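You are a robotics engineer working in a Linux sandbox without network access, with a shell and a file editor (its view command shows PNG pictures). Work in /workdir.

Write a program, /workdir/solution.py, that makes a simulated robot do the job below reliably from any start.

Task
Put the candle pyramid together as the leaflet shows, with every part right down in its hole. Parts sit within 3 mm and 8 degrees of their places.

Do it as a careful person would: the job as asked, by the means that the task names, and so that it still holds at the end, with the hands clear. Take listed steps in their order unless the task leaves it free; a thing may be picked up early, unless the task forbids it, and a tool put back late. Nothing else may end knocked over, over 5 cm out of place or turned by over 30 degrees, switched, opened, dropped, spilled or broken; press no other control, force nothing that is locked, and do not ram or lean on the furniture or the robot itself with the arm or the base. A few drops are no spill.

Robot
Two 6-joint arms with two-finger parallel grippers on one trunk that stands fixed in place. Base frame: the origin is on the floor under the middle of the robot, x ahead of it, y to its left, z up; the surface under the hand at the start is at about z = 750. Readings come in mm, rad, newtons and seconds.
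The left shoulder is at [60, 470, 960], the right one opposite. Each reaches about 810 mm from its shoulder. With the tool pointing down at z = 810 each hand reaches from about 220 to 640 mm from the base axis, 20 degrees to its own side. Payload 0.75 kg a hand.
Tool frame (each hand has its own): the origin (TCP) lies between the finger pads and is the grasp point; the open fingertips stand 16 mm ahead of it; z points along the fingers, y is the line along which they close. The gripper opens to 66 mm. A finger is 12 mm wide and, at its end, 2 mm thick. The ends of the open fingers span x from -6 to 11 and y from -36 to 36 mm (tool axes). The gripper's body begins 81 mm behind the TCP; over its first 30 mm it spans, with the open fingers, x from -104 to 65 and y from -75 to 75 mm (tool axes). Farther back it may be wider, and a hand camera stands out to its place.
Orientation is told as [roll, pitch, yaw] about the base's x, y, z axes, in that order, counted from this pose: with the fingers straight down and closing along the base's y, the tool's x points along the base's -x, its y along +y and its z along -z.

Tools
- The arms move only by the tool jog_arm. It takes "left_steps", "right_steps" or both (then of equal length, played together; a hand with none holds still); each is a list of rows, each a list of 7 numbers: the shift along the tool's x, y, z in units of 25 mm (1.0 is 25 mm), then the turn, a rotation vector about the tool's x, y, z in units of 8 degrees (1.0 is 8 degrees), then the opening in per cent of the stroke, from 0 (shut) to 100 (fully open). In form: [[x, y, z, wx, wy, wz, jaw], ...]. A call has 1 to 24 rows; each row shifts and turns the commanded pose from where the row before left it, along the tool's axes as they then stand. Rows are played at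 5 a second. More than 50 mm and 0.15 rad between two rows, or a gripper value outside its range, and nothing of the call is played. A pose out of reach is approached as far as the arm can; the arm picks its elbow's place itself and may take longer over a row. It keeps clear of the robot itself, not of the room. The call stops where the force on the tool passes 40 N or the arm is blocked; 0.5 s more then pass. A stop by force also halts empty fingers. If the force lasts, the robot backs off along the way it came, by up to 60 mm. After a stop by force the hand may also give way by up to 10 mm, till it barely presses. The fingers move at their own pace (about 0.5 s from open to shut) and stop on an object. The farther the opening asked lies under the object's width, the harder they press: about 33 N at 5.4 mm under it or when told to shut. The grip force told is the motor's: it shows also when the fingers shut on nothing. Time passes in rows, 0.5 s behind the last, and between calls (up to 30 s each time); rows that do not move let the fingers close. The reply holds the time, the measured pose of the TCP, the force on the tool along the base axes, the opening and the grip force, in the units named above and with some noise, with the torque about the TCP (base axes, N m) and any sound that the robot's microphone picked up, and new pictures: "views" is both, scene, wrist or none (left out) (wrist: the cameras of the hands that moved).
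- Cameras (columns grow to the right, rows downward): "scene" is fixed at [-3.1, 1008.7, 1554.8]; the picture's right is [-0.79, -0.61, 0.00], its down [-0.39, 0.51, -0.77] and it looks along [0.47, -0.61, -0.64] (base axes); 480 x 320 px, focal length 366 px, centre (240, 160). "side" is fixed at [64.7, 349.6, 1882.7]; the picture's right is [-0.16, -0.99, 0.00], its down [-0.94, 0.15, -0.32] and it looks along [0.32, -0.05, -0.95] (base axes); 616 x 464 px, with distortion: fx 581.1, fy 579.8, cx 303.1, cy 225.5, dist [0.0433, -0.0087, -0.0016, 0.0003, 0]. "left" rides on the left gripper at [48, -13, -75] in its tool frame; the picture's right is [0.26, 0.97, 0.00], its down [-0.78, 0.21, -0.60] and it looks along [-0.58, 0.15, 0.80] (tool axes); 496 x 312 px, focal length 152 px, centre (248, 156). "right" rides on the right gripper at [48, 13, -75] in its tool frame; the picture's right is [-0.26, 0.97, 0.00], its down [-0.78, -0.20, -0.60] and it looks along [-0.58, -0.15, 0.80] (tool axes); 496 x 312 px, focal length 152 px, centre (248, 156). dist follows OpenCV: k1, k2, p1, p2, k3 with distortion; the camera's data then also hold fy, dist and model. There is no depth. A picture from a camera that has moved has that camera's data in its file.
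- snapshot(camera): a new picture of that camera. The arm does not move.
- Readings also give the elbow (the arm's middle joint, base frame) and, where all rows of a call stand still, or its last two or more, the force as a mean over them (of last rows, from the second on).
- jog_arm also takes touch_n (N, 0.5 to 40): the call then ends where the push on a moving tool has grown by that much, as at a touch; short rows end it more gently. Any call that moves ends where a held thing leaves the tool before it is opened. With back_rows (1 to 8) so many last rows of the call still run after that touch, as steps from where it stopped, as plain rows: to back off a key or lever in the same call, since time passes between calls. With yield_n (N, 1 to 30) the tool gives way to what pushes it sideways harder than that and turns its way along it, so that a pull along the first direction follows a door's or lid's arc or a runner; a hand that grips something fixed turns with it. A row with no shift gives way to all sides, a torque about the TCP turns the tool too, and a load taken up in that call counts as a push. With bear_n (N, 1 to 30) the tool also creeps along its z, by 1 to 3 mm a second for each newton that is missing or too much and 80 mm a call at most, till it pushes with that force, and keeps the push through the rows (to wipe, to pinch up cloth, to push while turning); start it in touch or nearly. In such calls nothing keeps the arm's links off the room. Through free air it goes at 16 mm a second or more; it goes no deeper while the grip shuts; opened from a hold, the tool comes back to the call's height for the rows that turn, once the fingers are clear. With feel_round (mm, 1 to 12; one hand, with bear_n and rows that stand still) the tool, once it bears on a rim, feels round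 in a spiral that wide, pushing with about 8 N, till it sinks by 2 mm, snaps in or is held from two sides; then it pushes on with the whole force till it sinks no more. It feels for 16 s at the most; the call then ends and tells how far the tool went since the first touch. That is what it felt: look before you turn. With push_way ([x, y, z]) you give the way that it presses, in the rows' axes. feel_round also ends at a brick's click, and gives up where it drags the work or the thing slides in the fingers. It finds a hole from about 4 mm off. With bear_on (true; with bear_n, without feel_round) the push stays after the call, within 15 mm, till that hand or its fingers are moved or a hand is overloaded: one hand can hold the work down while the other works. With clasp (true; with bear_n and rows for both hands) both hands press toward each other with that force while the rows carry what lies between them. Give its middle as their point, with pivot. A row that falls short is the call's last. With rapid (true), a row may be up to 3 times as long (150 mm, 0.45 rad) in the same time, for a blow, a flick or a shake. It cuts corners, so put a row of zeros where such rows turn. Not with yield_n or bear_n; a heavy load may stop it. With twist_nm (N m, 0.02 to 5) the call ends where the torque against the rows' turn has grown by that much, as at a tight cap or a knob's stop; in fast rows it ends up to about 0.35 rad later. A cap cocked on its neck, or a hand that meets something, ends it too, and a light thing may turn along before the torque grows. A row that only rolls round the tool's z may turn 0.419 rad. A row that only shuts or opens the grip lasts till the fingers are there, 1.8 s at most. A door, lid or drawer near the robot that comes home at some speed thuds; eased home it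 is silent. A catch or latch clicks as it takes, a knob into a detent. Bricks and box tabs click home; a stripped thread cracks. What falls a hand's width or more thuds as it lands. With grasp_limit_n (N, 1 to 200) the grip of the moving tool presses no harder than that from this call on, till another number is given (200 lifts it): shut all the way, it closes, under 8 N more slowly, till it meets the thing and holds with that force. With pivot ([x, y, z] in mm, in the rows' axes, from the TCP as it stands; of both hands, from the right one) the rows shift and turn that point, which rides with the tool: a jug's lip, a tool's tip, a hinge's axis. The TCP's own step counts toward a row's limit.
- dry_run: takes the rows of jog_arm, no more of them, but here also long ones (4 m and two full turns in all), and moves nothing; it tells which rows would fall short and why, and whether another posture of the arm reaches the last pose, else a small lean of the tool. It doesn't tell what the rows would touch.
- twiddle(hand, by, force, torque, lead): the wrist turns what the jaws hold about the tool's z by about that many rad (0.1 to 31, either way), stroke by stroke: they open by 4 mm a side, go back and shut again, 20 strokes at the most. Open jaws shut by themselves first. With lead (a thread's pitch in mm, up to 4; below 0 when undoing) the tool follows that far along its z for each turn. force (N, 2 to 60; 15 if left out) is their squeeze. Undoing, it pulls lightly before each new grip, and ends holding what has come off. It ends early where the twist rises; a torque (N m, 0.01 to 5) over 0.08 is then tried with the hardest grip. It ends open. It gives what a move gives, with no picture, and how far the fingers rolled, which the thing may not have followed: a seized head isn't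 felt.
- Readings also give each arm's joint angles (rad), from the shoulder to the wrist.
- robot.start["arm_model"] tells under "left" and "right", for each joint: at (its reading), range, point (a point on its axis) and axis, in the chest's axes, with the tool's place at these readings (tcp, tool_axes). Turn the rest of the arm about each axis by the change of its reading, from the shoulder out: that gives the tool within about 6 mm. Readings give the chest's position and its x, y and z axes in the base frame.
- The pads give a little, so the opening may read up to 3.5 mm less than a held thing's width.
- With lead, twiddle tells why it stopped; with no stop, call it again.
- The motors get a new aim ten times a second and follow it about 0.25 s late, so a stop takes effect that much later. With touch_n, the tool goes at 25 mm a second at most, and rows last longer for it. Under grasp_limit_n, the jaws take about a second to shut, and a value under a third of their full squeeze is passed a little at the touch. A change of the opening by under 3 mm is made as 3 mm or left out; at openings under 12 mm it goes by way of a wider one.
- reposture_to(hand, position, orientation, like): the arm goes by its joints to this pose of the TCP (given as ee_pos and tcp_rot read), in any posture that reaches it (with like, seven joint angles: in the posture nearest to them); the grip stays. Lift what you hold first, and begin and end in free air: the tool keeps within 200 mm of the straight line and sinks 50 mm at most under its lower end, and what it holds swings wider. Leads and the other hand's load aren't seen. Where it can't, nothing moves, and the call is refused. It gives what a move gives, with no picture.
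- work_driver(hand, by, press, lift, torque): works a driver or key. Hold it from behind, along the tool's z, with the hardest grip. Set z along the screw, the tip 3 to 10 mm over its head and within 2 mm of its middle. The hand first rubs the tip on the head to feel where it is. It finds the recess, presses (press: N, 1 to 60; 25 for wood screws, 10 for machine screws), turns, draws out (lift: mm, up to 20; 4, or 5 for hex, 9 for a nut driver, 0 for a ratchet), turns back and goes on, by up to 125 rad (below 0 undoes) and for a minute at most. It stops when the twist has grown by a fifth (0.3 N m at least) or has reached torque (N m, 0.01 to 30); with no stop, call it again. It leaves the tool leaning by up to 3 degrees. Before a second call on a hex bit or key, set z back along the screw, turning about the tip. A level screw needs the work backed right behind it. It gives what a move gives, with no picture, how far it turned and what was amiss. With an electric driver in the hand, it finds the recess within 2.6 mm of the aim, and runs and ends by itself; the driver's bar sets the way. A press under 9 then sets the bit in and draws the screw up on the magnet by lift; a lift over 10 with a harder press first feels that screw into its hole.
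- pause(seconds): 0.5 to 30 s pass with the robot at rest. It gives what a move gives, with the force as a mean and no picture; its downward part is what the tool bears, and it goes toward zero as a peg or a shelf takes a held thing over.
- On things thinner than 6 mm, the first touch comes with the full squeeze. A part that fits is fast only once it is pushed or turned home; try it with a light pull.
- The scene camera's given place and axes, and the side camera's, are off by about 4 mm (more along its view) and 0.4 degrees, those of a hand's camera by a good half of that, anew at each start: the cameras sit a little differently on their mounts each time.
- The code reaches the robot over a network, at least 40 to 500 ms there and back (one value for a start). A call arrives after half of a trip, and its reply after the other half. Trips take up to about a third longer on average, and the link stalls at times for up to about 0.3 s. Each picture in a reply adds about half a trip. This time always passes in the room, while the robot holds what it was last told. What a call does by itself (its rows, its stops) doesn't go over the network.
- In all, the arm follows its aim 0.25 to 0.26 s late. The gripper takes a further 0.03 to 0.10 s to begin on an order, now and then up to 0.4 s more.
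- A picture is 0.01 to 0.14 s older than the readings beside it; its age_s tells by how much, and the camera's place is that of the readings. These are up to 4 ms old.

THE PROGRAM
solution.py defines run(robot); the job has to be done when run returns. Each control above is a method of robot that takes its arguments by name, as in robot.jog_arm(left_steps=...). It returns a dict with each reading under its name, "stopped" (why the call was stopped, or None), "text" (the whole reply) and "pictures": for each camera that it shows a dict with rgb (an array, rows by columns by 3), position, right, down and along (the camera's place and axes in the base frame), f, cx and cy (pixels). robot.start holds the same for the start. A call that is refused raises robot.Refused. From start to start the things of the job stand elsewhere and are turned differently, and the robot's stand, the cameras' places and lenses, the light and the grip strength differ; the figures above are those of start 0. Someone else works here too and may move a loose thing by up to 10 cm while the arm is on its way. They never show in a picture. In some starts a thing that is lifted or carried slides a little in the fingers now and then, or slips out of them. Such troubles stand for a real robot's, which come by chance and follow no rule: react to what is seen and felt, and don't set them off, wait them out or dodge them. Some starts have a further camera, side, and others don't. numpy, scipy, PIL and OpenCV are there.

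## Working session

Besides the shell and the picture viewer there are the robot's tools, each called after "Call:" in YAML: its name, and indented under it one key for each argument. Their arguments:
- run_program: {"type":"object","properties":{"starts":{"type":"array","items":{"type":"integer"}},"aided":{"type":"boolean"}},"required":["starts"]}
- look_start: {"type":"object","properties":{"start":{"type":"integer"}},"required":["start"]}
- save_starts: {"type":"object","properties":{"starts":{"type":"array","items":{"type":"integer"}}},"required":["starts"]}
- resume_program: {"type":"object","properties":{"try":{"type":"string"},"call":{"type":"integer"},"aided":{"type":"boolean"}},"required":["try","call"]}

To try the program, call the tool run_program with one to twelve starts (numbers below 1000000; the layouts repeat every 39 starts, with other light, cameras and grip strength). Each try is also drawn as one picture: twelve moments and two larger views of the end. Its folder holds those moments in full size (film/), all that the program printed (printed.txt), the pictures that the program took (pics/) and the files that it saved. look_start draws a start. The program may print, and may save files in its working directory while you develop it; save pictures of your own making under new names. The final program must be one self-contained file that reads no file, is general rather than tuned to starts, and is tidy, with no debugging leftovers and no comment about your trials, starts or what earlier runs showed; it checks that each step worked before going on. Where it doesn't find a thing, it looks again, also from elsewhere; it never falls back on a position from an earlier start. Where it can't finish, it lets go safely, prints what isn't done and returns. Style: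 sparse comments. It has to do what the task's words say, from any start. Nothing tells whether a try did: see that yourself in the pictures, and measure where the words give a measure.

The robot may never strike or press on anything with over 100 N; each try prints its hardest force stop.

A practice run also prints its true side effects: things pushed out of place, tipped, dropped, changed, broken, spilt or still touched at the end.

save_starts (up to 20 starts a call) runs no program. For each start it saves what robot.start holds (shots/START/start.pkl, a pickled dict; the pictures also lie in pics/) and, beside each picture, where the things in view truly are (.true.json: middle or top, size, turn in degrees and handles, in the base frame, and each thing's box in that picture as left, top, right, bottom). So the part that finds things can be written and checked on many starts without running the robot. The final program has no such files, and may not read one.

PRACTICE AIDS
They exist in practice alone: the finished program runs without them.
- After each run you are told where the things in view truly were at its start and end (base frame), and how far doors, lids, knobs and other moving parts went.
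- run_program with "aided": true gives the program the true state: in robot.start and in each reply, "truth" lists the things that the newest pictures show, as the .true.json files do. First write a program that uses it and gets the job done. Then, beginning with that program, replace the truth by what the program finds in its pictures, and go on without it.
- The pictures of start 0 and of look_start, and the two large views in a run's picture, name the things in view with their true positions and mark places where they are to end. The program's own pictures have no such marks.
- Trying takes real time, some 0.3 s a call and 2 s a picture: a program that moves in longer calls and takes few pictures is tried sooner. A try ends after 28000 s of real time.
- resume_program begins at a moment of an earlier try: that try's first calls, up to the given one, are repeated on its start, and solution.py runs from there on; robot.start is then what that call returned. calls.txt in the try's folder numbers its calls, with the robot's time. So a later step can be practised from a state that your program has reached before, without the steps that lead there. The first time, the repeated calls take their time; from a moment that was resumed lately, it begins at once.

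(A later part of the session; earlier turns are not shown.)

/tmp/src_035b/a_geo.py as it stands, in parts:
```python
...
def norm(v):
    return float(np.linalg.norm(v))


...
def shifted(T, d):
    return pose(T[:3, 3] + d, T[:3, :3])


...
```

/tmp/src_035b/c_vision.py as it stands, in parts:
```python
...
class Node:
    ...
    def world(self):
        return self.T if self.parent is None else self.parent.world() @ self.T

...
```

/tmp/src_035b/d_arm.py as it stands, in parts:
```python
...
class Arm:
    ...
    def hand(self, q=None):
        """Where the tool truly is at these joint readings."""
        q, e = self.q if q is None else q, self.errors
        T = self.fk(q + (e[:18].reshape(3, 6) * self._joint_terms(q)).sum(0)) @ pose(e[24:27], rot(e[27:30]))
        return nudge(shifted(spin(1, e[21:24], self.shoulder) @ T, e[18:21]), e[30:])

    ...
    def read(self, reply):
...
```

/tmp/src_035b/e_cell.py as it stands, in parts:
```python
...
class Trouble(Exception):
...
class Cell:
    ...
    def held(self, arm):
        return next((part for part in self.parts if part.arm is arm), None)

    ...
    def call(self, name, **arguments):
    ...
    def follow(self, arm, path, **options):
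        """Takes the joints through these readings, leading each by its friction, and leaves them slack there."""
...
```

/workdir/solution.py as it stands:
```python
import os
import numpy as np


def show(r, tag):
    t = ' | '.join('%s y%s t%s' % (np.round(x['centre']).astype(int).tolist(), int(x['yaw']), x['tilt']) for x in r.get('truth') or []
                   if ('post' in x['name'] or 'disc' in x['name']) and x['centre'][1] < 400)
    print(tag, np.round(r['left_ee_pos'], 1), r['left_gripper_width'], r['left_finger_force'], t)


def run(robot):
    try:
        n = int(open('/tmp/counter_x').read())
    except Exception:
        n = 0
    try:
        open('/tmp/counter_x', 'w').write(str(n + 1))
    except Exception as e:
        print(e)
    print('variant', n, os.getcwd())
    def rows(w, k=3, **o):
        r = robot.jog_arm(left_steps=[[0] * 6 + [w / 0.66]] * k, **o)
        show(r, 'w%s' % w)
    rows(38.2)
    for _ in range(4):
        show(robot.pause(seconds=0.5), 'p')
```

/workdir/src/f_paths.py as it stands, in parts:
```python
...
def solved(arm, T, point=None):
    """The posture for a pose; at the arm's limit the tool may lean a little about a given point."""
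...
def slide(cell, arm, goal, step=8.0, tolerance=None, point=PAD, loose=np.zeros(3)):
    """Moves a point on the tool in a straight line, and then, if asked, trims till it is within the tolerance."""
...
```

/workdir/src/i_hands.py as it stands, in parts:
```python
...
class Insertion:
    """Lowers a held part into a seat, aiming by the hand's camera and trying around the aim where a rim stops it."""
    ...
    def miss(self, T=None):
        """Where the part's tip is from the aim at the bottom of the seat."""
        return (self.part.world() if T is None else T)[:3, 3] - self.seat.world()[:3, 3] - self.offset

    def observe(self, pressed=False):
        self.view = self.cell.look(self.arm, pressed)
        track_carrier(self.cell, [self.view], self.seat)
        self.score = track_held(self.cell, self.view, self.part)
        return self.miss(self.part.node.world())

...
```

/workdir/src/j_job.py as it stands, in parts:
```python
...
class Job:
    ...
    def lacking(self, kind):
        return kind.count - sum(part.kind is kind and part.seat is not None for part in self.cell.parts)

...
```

Call:
resume_program:
  try: "038_start193"
  call: 225
  aided: true

```text
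start 193: the program ran to its end; ended at 327 s after 5 calls; force stops 0; side effects: none; picture: runs/039_start193/film.png
truly, at the start (base frame, mm): snow disc middle [355.0, 105.0, 787.0], turned -90.0 degrees; wooden fir middle [378.0, 254.0, 794.0], turned -52.0 degrees; wooden snowman middle [456.0, 51.0, 793.0], turned 110.0 degrees; turned post middle [360.0, 410.0, 838.0], turned -90.0 degrees; pyramid candle middle [360.0, -5.0, 797.0], turned -90.0 degrees; turned post middle [440.0, 410.0, 838.0], turned -90.0 degrees; pyramid candle middle [440.0, -5.0, 797.0], turned -90.0 degrees; turned post middle [520.0, 410.0, 838.0], turned -90.0 degrees; pyramid candle middle [520.0, -5.0, 797.0], turned -90.0 degrees; turned post middle [600.0, 410.0, 838.0], turned -90.0 degrees; pyramid candle middle [600.0, -5.0, 797.0], turned -90.0 degrees; cross frame middle [556.0, 536.0, 767.0], turned 76.0 degrees; hub shaft middle [589.0, 63.0, 848.0], turned -90.0 degrees; wooden vane middle [340.0, 544.0, 777.0], turned 90.0 degrees; wooden vane middle [430.0, 544.0, 777.0], turned 90.0 degrees; wooden vane middle [340.0, -125.0, 777.0], turned -90.0 degrees
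truly, at the end (base frame, mm): snow disc middle [524.0, 240.0, 793.0], turned -71.0 degrees; wooden fir middle [536.0, 209.0, 821.0], turned -47.0 degrees; wooden snowman middle [513.0, 272.0, 820.0], turned 127.0 degrees; turned post middle [573.0, 288.0, 838.0], turned -98.0 degrees; pyramid candle middle [360.0, -5.0, 797.0], turned -90.0 degrees; turned post middle [572.0, 192.0, 838.0], turned -108.0 degrees; pyramid candle middle [440.0, -5.0, 797.0], turned -90.0 degrees; turned post middle [520.0, 410.0, 838.0], turned -90.0 degrees; pyramid candle middle [520.0, -5.0, 797.0], turned -90.0 degrees; turned post middle [600.0, 410.0, 838.0], turned -90.0 degrees; pyramid candle middle [600.0, -5.0, 797.0], turned -90.0 degrees; cross frame middle [556.0, 536.0, 767.0], turned 76.0 degrees; hub shaft middle [589.0, 63.0, 848.0], turned -90.0 degrees; wooden vane middle [340.0, 544.0, 777.0], turned 90.0 degrees; wooden vane middle [430.0, 544.0, 777.0], turned 90.0 degrees; wooden vane middle [340.0, -125.0, 777.0], turned -90.0 degrees
variant 0 /workdir/runs/039_start193
w38.2 [571.6 292.6 896.8] 37.9 0.0 [524, 240, 793] y-71 t0 | [573, 288, 838] y-98 t0 | [572, 192, 838] y-108 t0
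p [571.6 292.5 896.9] 37.9 0.1 [524, 240, 793] y-71 t0 | [573, 288, 838] y-98 t0 | [572, 192, 838] y-108 t0
p [571.6 292.5 897. ] 37.9 0.1 [524, 240, 793] y-71 t0 | [573, 288, 838] y-98 t0 | [572, 192, 838] y-108 t0
p [571.6 292.5 897. ] 37.9 0.1 [524, 240, 793] y-71 t0 | [573, 288, 838] y-98 t0 | [572, 192, 838] y-108 t0
p [571.6 292.5 897.1] 37.9 0.1 [524, 240, 793] y-71 t0 | [573, 288, 838] y-98 t0 | [572, 192, 838] y-108 t0
```

```bash
cd /workdir; cat /tmp/counter_x; cat mkresume.py; cat mkres2.py; cat dev_log.py; cat build.sh; grep -n "states" dev_trace.py
```

```text
1import sys,pickle,base64,zlib,os
run,call=sys.argv[1],int(sys.argv[2])
f=open('runs/%s/states.pkl'%run,'rb'); last=None
while 1:
    try: n,st,b=pickle.load(f)
    except EOFError: break
    if n>call: break
    if st: last=n,b
open('dev_resume.py','w').write('''

def run(robot):
    import io, base64, zlib
    class U(_pk.Unpickler):
        def persistent_load(s, p):
            return {'class': lambda: _G[p[1]], 'kind': lambda: next(k for k in KINDS if k.name == p[1]), 'shape': lambda: _shapes()[p[1]], 'none': lambda: None}[p[0]]()
    job = U(io.BytesIO(zlib.decompress(base64.b64decode(%r)))).load()
    robot = _Rec(robot); _ROBOT[0] = job.cell.robot = robot; _JOB[0] = job
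    for arm in job.cell.arms:
        arm.robot, arm.reply = robot, robot.start
    %s
    job.work()
    job.finish()
'''%(base64.b64encode(zlib.compress(last[1])).decode(),sys.argv[3] if len(sys.argv)>3 else 'pass'))
os.system('sh build.sh dev_trace.py dev_log.py dev_resume.py')
print('resume at',last[0],len(last[1]))
import sys,pickle,base64,zlib,os
blobs={}
for run,call in eval(sys.argv[1]):
    f=open('runs/%s/states.pkl'%run,'rb'); last=None
    while 1:
        try: n,st,b=pickle.load(f)
        except EOFError: break
        if n>call: break
        last=n,b
    t=[float(l.split()[1]) for l in open('runs/%s/calls.txt'%run) if l.split()[0]==str(last[0])][0]
    blobs[t]=base64.b64encode(zlib.compress(last[1])).decode(); print(run,last[0],t)
open('dev_resume.py','w').write('''

def run(robot):
    import io, base64, zlib
    class U(_pk.Unpickler):
        def persistent_load(s, p):
            return {'class': lambda: _G[p[1]], 'kind': lambda: next(k for k in KINDS if k.name == p[1]), 'shape': lambda: _shapes()[p[1]], 'none': lambda: None}[p[0]]()
    blobs = %r
    job = U(io.BytesIO(zlib.decompress(base64.b64decode(blobs[min(blobs, key=lambda t: abs(t - robot.start['time']))])))).load()
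    robot = _Rec(robot); _ROBOT[0] = job.cell.robot = robot; _JOB[0] = job; cell = job.cell
    for arm in job.cell.arms:
        arm.robot, arm.reply = robot, robot.start
%s
'''%(blobs,'\n'.join('    '+l for l in open(sys.argv[2]).read().split('\n'))))
os.system('sh build.sh dev_trace.py dev_log.py dev_resume.py')


import pickle as _pk, time as _tm
class _Rec:
    def __init__(s, robot):
        s._r, s.start, s.Refused, s._f, s.n = robot, robot.start, robot.Refused, open('rec.pkl', 'wb'), 0
        s._put('start', {}, robot.start)
    def _put(s, name, k, o):
        if isinstance(o, dict) and o.get('pictures'):
            o = dict(o, pictures={c: dict(p, rgb=cv2.imencode('.png', p['rgb'])[1]) for c, p in o['pictures'].items()})
        _pk.dump((name, k, o), s._f); s._f.flush()
    def __getattr__(s, name):
        def f(**k):
            s.n += 1
            try: o = getattr(s._r, name)(**k)
            except s.Refused as e: s._put(name, k, str(e)); raise
            s._put(name, k, o); return o
        return f
_run = run
def run(robot):
    _run(robot if type(robot).__name__ == 'Replay' else _Rec(robot))


class _P(_pk.Pickler):
    def persistent_id(s, o):
        if isinstance(o, type) and _G.get(o.__name__) is o: return ('class', o.__name__)
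        if isinstance(o, Kind): return ('kind', o.name)
        if isinstance(o, Shape): return ('shape', _shapes().index(o))
        if isinstance(o, _Rec) or isinstance(o, dict) and ('pictures' in o or 'text' in o): return ('none', 0)
def _shapes(): return [KIT, BASE, ROOM, STAND, LINK, PALM, FINGERS[1], FINGERS[-1], UNSEEN] + [k.shape for k in KINDS]
_JOB = [None, None]
def _dump(c, name, **k):
    if _JOB[1] == 'snapshot' or name == 'step':
        import io
        b = io.BytesIO(); _P(b).dump(_JOB[0])
        with open('states.pkl', 'ab') as f: _pk.dump((c.robot.n, name == 'step', b.getvalue()), f)
    _JOB[1] = name
_wrap(Job, '__init__', None, lambda j, r: _JOB.__setitem__(0, j))
_wrap(Cell, 'call', None, _dump)
_wrap(Job, 'step', None, lambda j: _dump(j.cell, 'step'))
cat src/[a-z]_*.py "$@" > solution.py
```

```bash
cd /workdir && rm -f /tmp/counter_x && cat > x_body.py <<'E'
import time
arm = cell.left; part = cell.held(arm); rng = np.random.default_rng(SEED)
def posts():
    return [t for t in arm.reply['truth'] if 'post' in t['name'] and t['centre'][1] < 380]
def mine():
    return min(posts(), key=lambda t: norm(np.subtract(t['centre'], (*arm.hand()[:2, 3], 838))))
def rows(w, k=3, **o):
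    arm.opening = w / 0.66
    cell.call('jog_arm', left_steps=[[0] * 6 + [w / 0.66]] * k, **o)
rows(0, 1)
hand0, c0 = arm.hand(), np.array(mine()['centre'], float)
t0 = time.time()
for k in range(CYCLES):
    v = VARIANTS[k % len(VARIANTS)]
    d = np.r_[rng.normal(size=2) * 0.7, rng.uniform(-1.2, 0.6) + (2.2 if v == 'high' else 0)]
    slide(cell, arm, shifted(hand0, Z * 6 + d), 4.0)
    slide(cell, arm, shifted(hand0, d), 3.0)
    a, m, h = posts(), mine(), arm.hand()
    if v == 'soft':
        rows(0, 2, grasp_limit_n=2); rows(38.2, 3); rows(38.2, 1, grasp_limit_n=200)
    elif v == 'cage':
        rows(19, 3); rows(38.2, 3)
    else:
        rows(38.2, 3)
    b = posts()
    dy = max(abs((x['yaw'] - y['yaw'] + 180) % 360 - 180) for x, y in zip(a, b))
    dp = max(norm(np.subtract(x['centre'], y['centre'])) for x, y in zip(a, b))
    print(k, v, np.round(gap(h, hand0)[:3], 1), m['centre'], m['tilt'], 'JUMP' if dy > 5 else 'ok', dy, round(dp), round(time.time() - t0))
    if dy > 5:
        for _ in range(3):
            cell.call('pause', seconds=1.0)
            print('   ', [(t['centre'], t['yaw'], t['tilt']) for t in posts()])
    if abs(mine()['centre'][2] - 838) > 1.5 or mine()['tilt'] > 3:
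        break
    now = np.array(mine()['centre'], float)
    if norm((now - c0)[:2]) > 1.5:
        hand0, c0 = shifted(hand0, (now - c0) * (1, 1, 0)), now
    slide(cell, arm, hand0, 3.0, 0.6)
    rows(0, 3)
E
mkx() { (echo "SEED, CYCLES, VARIANTS = $1"; cat x_body.py) > /tmp/xb.py; python mkres2.py "$2" /tmp/xb.py; }; mkx "1, 60, ['plain']" "[('038_start193',225)]"; python -c "exec(open('solution.py').read())"
```

```text
038_start193 225 320.4
```

Call:
resume_program:
  try: "038_start193"
  call: 225
  aided: true

```text
start 193: the program ran to its end; ended at 983 s after 462 calls; force stops 0; side effects: py post0 is still touched; picture: runs/040_start193/film.png
truly, at the start (base frame, mm): snow disc middle [355.0, 105.0, 787.0], turned -90.0 degrees; wooden fir middle [378.0, 254.0, 794.0], turned -52.0 degrees; wooden snowman middle [456.0, 51.0, 793.0], turned 110.0 degrees; turned post middle [360.0, 410.0, 838.0], turned -90.0 degrees; pyramid candle middle [360.0, -5.0, 797.0], turned -90.0 degrees; turned post middle [440.0, 410.0, 838.0], turned -90.0 degrees; pyramid candle middle [440.0, -5.0, 797.0], turned -90.0 degrees; turned post middle [520.0, 410.0, 838.0], turned -90.0 degrees; pyramid candle middle [520.0, -5.0, 797.0], turned -90.0 degrees; turned post middle [600.0, 410.0, 838.0], turned -90.0 degrees; pyramid candle middle [600.0, -5.0, 797.0], turned -90.0 degrees; cross frame middle [556.0, 536.0, 767.0], turned 76.0 degrees; hub shaft middle [589.0, 63.0, 848.0], turned -90.0 degrees; wooden vane middle [340.0, 544.0, 777.0], turned 90.0 degrees; wooden vane middle [430.0, 544.0, 777.0], turned 90.0 degrees; wooden vane middle [340.0, -125.0, 777.0], turned -90.0 degrees
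truly, at the end (base frame, mm): snow disc middle [531.0, 251.0, 793.0], turned -70.0 degrees; wooden fir middle [543.0, 220.0, 821.0], turned -42.0 degrees; wooden snowman middle [573.0, 284.0, 804.0], turned 107.0 degrees; turned post middle [575.0, 303.0, 839.0], turned -97.0 degrees; pyramid candle middle [360.0, -5.0, 797.0], turned -90.0 degrees; turned post middle [607.0, 126.0, 787.0], turned 166.0 degrees; pyramid candle middle [440.0, -5.0, 797.0], turned -90.0 degrees; turned post middle [520.0, 410.0, 838.0], turned -90.0 degrees; pyramid candle middle [520.0, -5.0, 797.0], turned -90.0 degrees; turned post middle [600.0, 410.0, 838.0], turned -90.0 degrees; pyramid candle middle [600.0, -5.0, 797.0], turned -90.0 degrees; cross frame middle [556.0, 536.0, 767.0], turned 76.0 degrees; hub shaft middle [589.0, 62.0, 848.0], turned -91.0 degrees; wooden vane middle [340.0, 544.0, 777.0], turned 90.0 degrees; wooden vane middle [430.0, 544.0, 777.0], turned 90.0 degrees; wooden vane middle [340.0, -125.0, 777.0], turned -90.0 degrees
 [574.0, 302.0, 839.0] 1 ok 0.0 1 459
21 plain [-0.3 -0.3 -0.1] [574.0, 303.0, 839.0] 0 ok 0.0 1 487
22 plain [-1.5  0.4  0.3] [574.0, 303.0, 839.0] 0 ok 0.0 1 506
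23 plain [-1.9  0.5  0.5] [573.0, 304.0, 839.0] 1 ok 0.0 2 527
24 plain [-0.8 -0.3 -0.8] [575.0, 303.0, 839.0] 1 ok 0.0 1 551
25 plain [0.1 0.7 0.3] [574.0, 304.0, 839.0] 0 ok 0.0 1 572
26 plain [-1.1  0.3  0.5] [574.0, 303.0, 839.0] 1 ok 0.0 1 590
27 plain [-0.1 -0.1 -0.1] [575.0, 303.0, 839.0] 1 ok 0.0 1 615
28 plain [-0.8  0.4  0.3] [574.0, 304.0, 839.0] 1 ok 0.0 1 633
29 plain [-1.  -0.1 -0.4] [575.0, 303.0, 839.0] 0 ok 0.0 1 657
30 plain [ 0.1 -0.3  0.6] [575.0, 303.0, 839.0] 0 ok 0.0 1 683
31 plain [ 0.3 -0.9  0. ] [575.0, 302.0, 839.0] 1 ok 1.0 1 709
32 plain [-2.5  0.1  0.6] [573.0, 303.0, 839.0] 1 ok 0.0 1 728
33 plain [-1.3  0.3  0.1] [574.0, 303.0, 839.0] 1 ok 0.0 0 752
34 plain [ 0.2  0.  -0.2] [575.0, 303.0, 839.0] 1 ok 0.0 1 778
35 plain [0.4 0.  0. ] [575.0, 303.0, 838.0] 0 ok 0.0 1 794
36 plain [-1.4  1.   0.4] [574.0, 304.0, 839.0] 1 ok 0.0 1 811
37 plain [-1.3  0.3  0.1] [574.0, 303.0, 839.0] 1 ok 0.0 0 830
38 plain [ 0.2 -0.2 -0.1] [575.0, 303.0, 839.0] 0 ok 0.0 0 849
39 plain [-0.4  0.6 -0.1] [575.0, 303.0, 839.0] 0 ok 0.0 1 867
40 plain [0.6 0.3 0.4] [575.0, 303.0, 839.0] 0 ok 0.0 1 881
41 plain [-3.1  0.4  0.3] [573.0, 304.0, 839.0] 2 ok 0.0 1 897
42 plain [-1.8 -0.2  0.5] [574.0, 303.0, 839.0] 1 ok 0.0 0 922
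43 plain [-1.1  0.2  0.7] [574.0, 303.0, 839.0] 0 ok 0.0 1 941
44 plain [ 0.3 -0.6  0.1] [575.0, 303.0, 839.0] 0 ok 0.0 1 967
45 plain [-0.4 -0.3  0.3] [574.0, 303.0, 839.0] 0 ok 0.0 1 989
46 plain [-0.  -0.5 -0.1] [574.0, 303.0, 839.0] 0 ok 0.0 0 1012
47 plain [-0.8  0.6  0.1] [574.0, 304.0, 839.0] 0 ok 0.0 1 1030
48 plain [-0.7  0.3 -1.4] [575.0, 303.0, 839.0] 0 ok 0.0 1 1055
49 plain [-1.3  0.2  0.1] [574.0, 303.0, 839.0] 0 ok 1.0 1 1079
50 plain [-1.1  0.7 -0.1] [574.0, 304.0, 839.0] 0 ok 0.0 1 1103
51 plain [-1.2  0.2  0.6] [574.0, 303.0, 839.0] 1 ok 0.0 0 1125
52 plain [ 0.9 -0.5 -0.1] [575.0, 303.0, 839.0] 0 ok 0.0 0 1147
53 plain [-2.3  0.5  0.7] [573.0, 304.0, 839.0] 1 ok 0.0 1 1162
54 plain [ 0.4 -0.6 -0.1] [575.0, 303.0, 839.0] 0 ok 0.0 1 1181
55 plain [-0.1  0.6  0.7] [574.0, 304.0, 839.0] 0 ok 0.0 1 1201
56 plain [ 0.1 -0.7  0. ] [575.0, 303.0, 839.0] 0 ok 0.0 1 1218
57 plain [-0.9 -0.2  0.6] [575.0, 303.0, 839.0] 0 ok 0.0 1 1242
58 plain [-0.9 -0.4  0.9] [574.0, 303.0, 839.0] 0 ok 0.0 0 1262
59 plain [-1.2 -0.6  0.8] [574.0, 303.0, 839.0] 0 ok 0.0 1 1287
```

```bash
cd /workdir && head -32 runs/040_start193/printed.txt | cut -c1-200
```

```text
0 plain [ 0.8  0.3 -0.1] [572.0, 288.0, 839.0] 0 ok 0.0 1 15
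1 plain [-0.4  0.3 -0.1] [572.0, 288.0, 839.0] 0 ok 0.0 1 36
2 plain [-0.7  0.3  0.1] [572.0, 288.0, 839.0] 1 ok 0.0 0 57
3 plain [-0.3 -0.  -0. ] [572.0, 288.0, 839.0] 0 ok 0.0 1 78
4 plain [-0.3  0.  -0. ] [572.0, 288.0, 839.0] 0 ok 0.0 1 98
5 plain [-0.5  0.3  0.5] [572.0, 288.0, 839.0] 0 ok 0.0 1 119
6 plain [-2.  -0.   0.6] [572.0, 288.0, 839.0] 1 ok 0.0 1 143
7 plain [-0.   1.4  0.7] [573.0, 289.0, 839.0] 0 ok 0.0 1 160
8 plain [-1.3 -0.7 -0.3] [572.0, 287.0, 839.0] 1 ok 0.0 1 178
9 plain [0.3 0.3 0.1] [573.0, 288.0, 839.0] 0 ok 0.0 0 197
10 plain [-0.   0.5  2.6] [573.0, 288.0, 839.0] 0 ok 0.0 1 217
11 plain [-1.3  1.4 -0.4] [571.0, 289.0, 839.0] 1 ok 0.0 1 236
12 plain [ 1.1 -0.1  0.1] [573.0, 288.0, 839.0] 1 ok 0.0 1 259
13 plain [ 0.1 -0.1 -0.2] [572.0, 288.0, 839.0] 0 ok 0.0 1 281
14 plain [-1.1 -0.1 -0.1] [572.0, 288.0, 839.0] 1 ok 0.0 1 302
15 plain [-0.2  0.5  1. ] [573.0, 288.0, 839.0] 0 ok 0.0 1 319
16 plain [-0.7  0.3  0.3] [573.0, 288.0, 839.0] 0 ok 0.0 1 341
17 plain [ 0.5 -0.7  0. ] [573.0, 288.0, 839.0] 1 ok 0.0 1 363
18 plain [0.1 0.3 0. ] [572.0, 288.0, 839.0] 0 ok 0.0 1 385
19 plain [ 1.6 -0.5  0.3] [574.0, 288.0, 839.0] 1 JUMP 17.0 5 412
    [([573.0, 301.0, 839.0], -93.0, 2), ([607.0, 125.0, 787.0], 167.0, 73)]
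    [([573.0, 301.0, 839.0], -93.0, 2), ([607.0, 125.0, 787.0], 167.0, 73)]
    [([573.0, 301.0, 839.0], -93.0, 2), ([607.0, 125.0, 787.0], 167.0, 73)]
20 plain [-0.3  1.  -0.1] [574.0, 302.0, 839.0] 1 ok 0.0 1 459
21 plain [-0.3 -0.3 -0.1] [574.0, 303.0, 839.0] 0 ok 0.0 1 487
22 plain [-1.5  0.4  0.3] [574.0, 303.0, 839.0] 0 ok 0.0 1 506
23 plain [-1.9  0.5  0.5] [573.0, 304.0, 839.0] 1 ok 0.0 2 527
24 plain [-0.8 -0.3 -0.8] [575.0, 303.0, 839.0] 1 ok 0.0 1 551
25 plain [0.1 0.7 0.3] [574.0, 304.0, 839.0] 0 ok 0.0 1 572
26 plain [-1.1  0.3  0.5] [574.0, 303.0, 839.0] 1 ok 0.0 1 590
27 plain [-0.1 -0.1 -0.1] [575.0, 303.0, 839.0] 1 ok 0.0 1 615
28 plain [-0.8  0.4  0.3] [574.0, 304.0, 839.0] 1 ok 0.0 1 633
```

```bash
cd /workdir && cat > dev_exp.py <<'E'


import time as _time
_T0 = [0]
_square = Insertion.square
def _exp(self):
    _square(self)
    cell, arm = self.cell, self.arm
    if not any(p.kind is POST and p.seat for p in cell.parts):
        return
    rng = np.random.default_rng()
    base = cell.base.world()[:3, 3]
    def posts():
        return [t for t in arm.reply['truth'] if 'post' in t['name'] and norm(np.subtract(t['centre'], base)[:2]) < 100 and t['centre'][2] > 830]
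    def mine():
        return min(posts(), key=lambda t: norm(np.subtract(t['centre'], (*arm.hand()[:2, 3], 838))))
    def rows(ws):
        arm.opening = ws[-1] / 0.66
        cell.call('jog_arm', **{arm.side + '_steps': [[0] * 6 + [w / 0.66] for w in ws]})
    rows([38.2] * 3)
    hand0, c0 = shifted(arm.hand(), -Z * max(self.miss()[2], 0)), np.array(mine()['centre'], float)
    count = len(posts())
    f = open('exp.txt', 'a')
    for k in range(80):
        if _time.time() - _T0[0] > 3700:
            break
        v = ['plain', 'high', 'steps', 'highsteps', 'high', 'steps', 'plain'][k % 7]
        if norm(gap(arm.hand(), hand0)[:3]) > 1.3:
            cell.follow(arm, [solved(arm, hand0)])
        ref = arm.hand()
        off = gap(ref, hand0)[:3]
        ref = shifted(ref, -ref[:3, 1] * (off @ ref[:3, 1]))
        d = np.r_[rng.normal(size=2) * 0.6, rng.uniform(1.2, 3) if 'high' in v else rng.uniform(-1.5, 0)]
        arm.opening = 0.0
        cell.follow(arm, [arm.q] * 3 + [solved(arm, shifted(ref, d + Z * h)) for h in (5, 2.5, 0)])
        a, m, h = posts(), mine(), gap(arm.hand(), ref)[:3]
        rows([17.9, 17.9, 21, 21, 21, 38.2, 38.2] if 'steps' in v else [38.2] * 3)
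        b = posts()
        dy = max(abs((x['yaw'] - y['yaw'] + 180) % 360 - 180) for x, y in zip(a, b)) if len(a) == len(b) else 99
        print(k, v, count, *np.round(h, 1), m['centre'][2], m['tilt'], 'JUMP' if dy > 5 else 'ok', dy, round(_time.time() - _T0[0]), file=f, flush=True)
        if dy > 5:
            for _ in range(2):
                cell.call('pause', seconds=1.5)
            print('#', [(t['centre'], t['yaw'], t['tilt']) for t in posts()], file=f, flush=True)
            if len(posts()) < 2 or abs(mine()['centre'][2] - 838) > 1.5 or mine()['tilt'] > 2:
                raise Trouble('jumped')
        now = np.array(mine()['centre'], float)
        if norm((now - c0)[:2]) > 1.5:
            hand0, c0 = shifted(hand0, (now - c0) * (1, 1, 0)), now
    cell.follow(arm, [solved(arm, hand0)])
    rows([0] * 3)
    self.observe(True)
Insertion.square = _exp
LEAFLET = (POST,)
_step = Job.step
Job.step = lambda job: _time.time() - _T0[0] < 3600 and job.lacking(POST) > 0 and _step(job)
Job.stow = lambda job, part: None
_run2 = run
def run(robot):
    _T0[0] = _time.time()
    _run2(robot)
E
sh build.sh dev_trace.py dev_log.py dev_exp.py && python -c "exec(open('solution.py').read())"
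```

```text
(no output)
```

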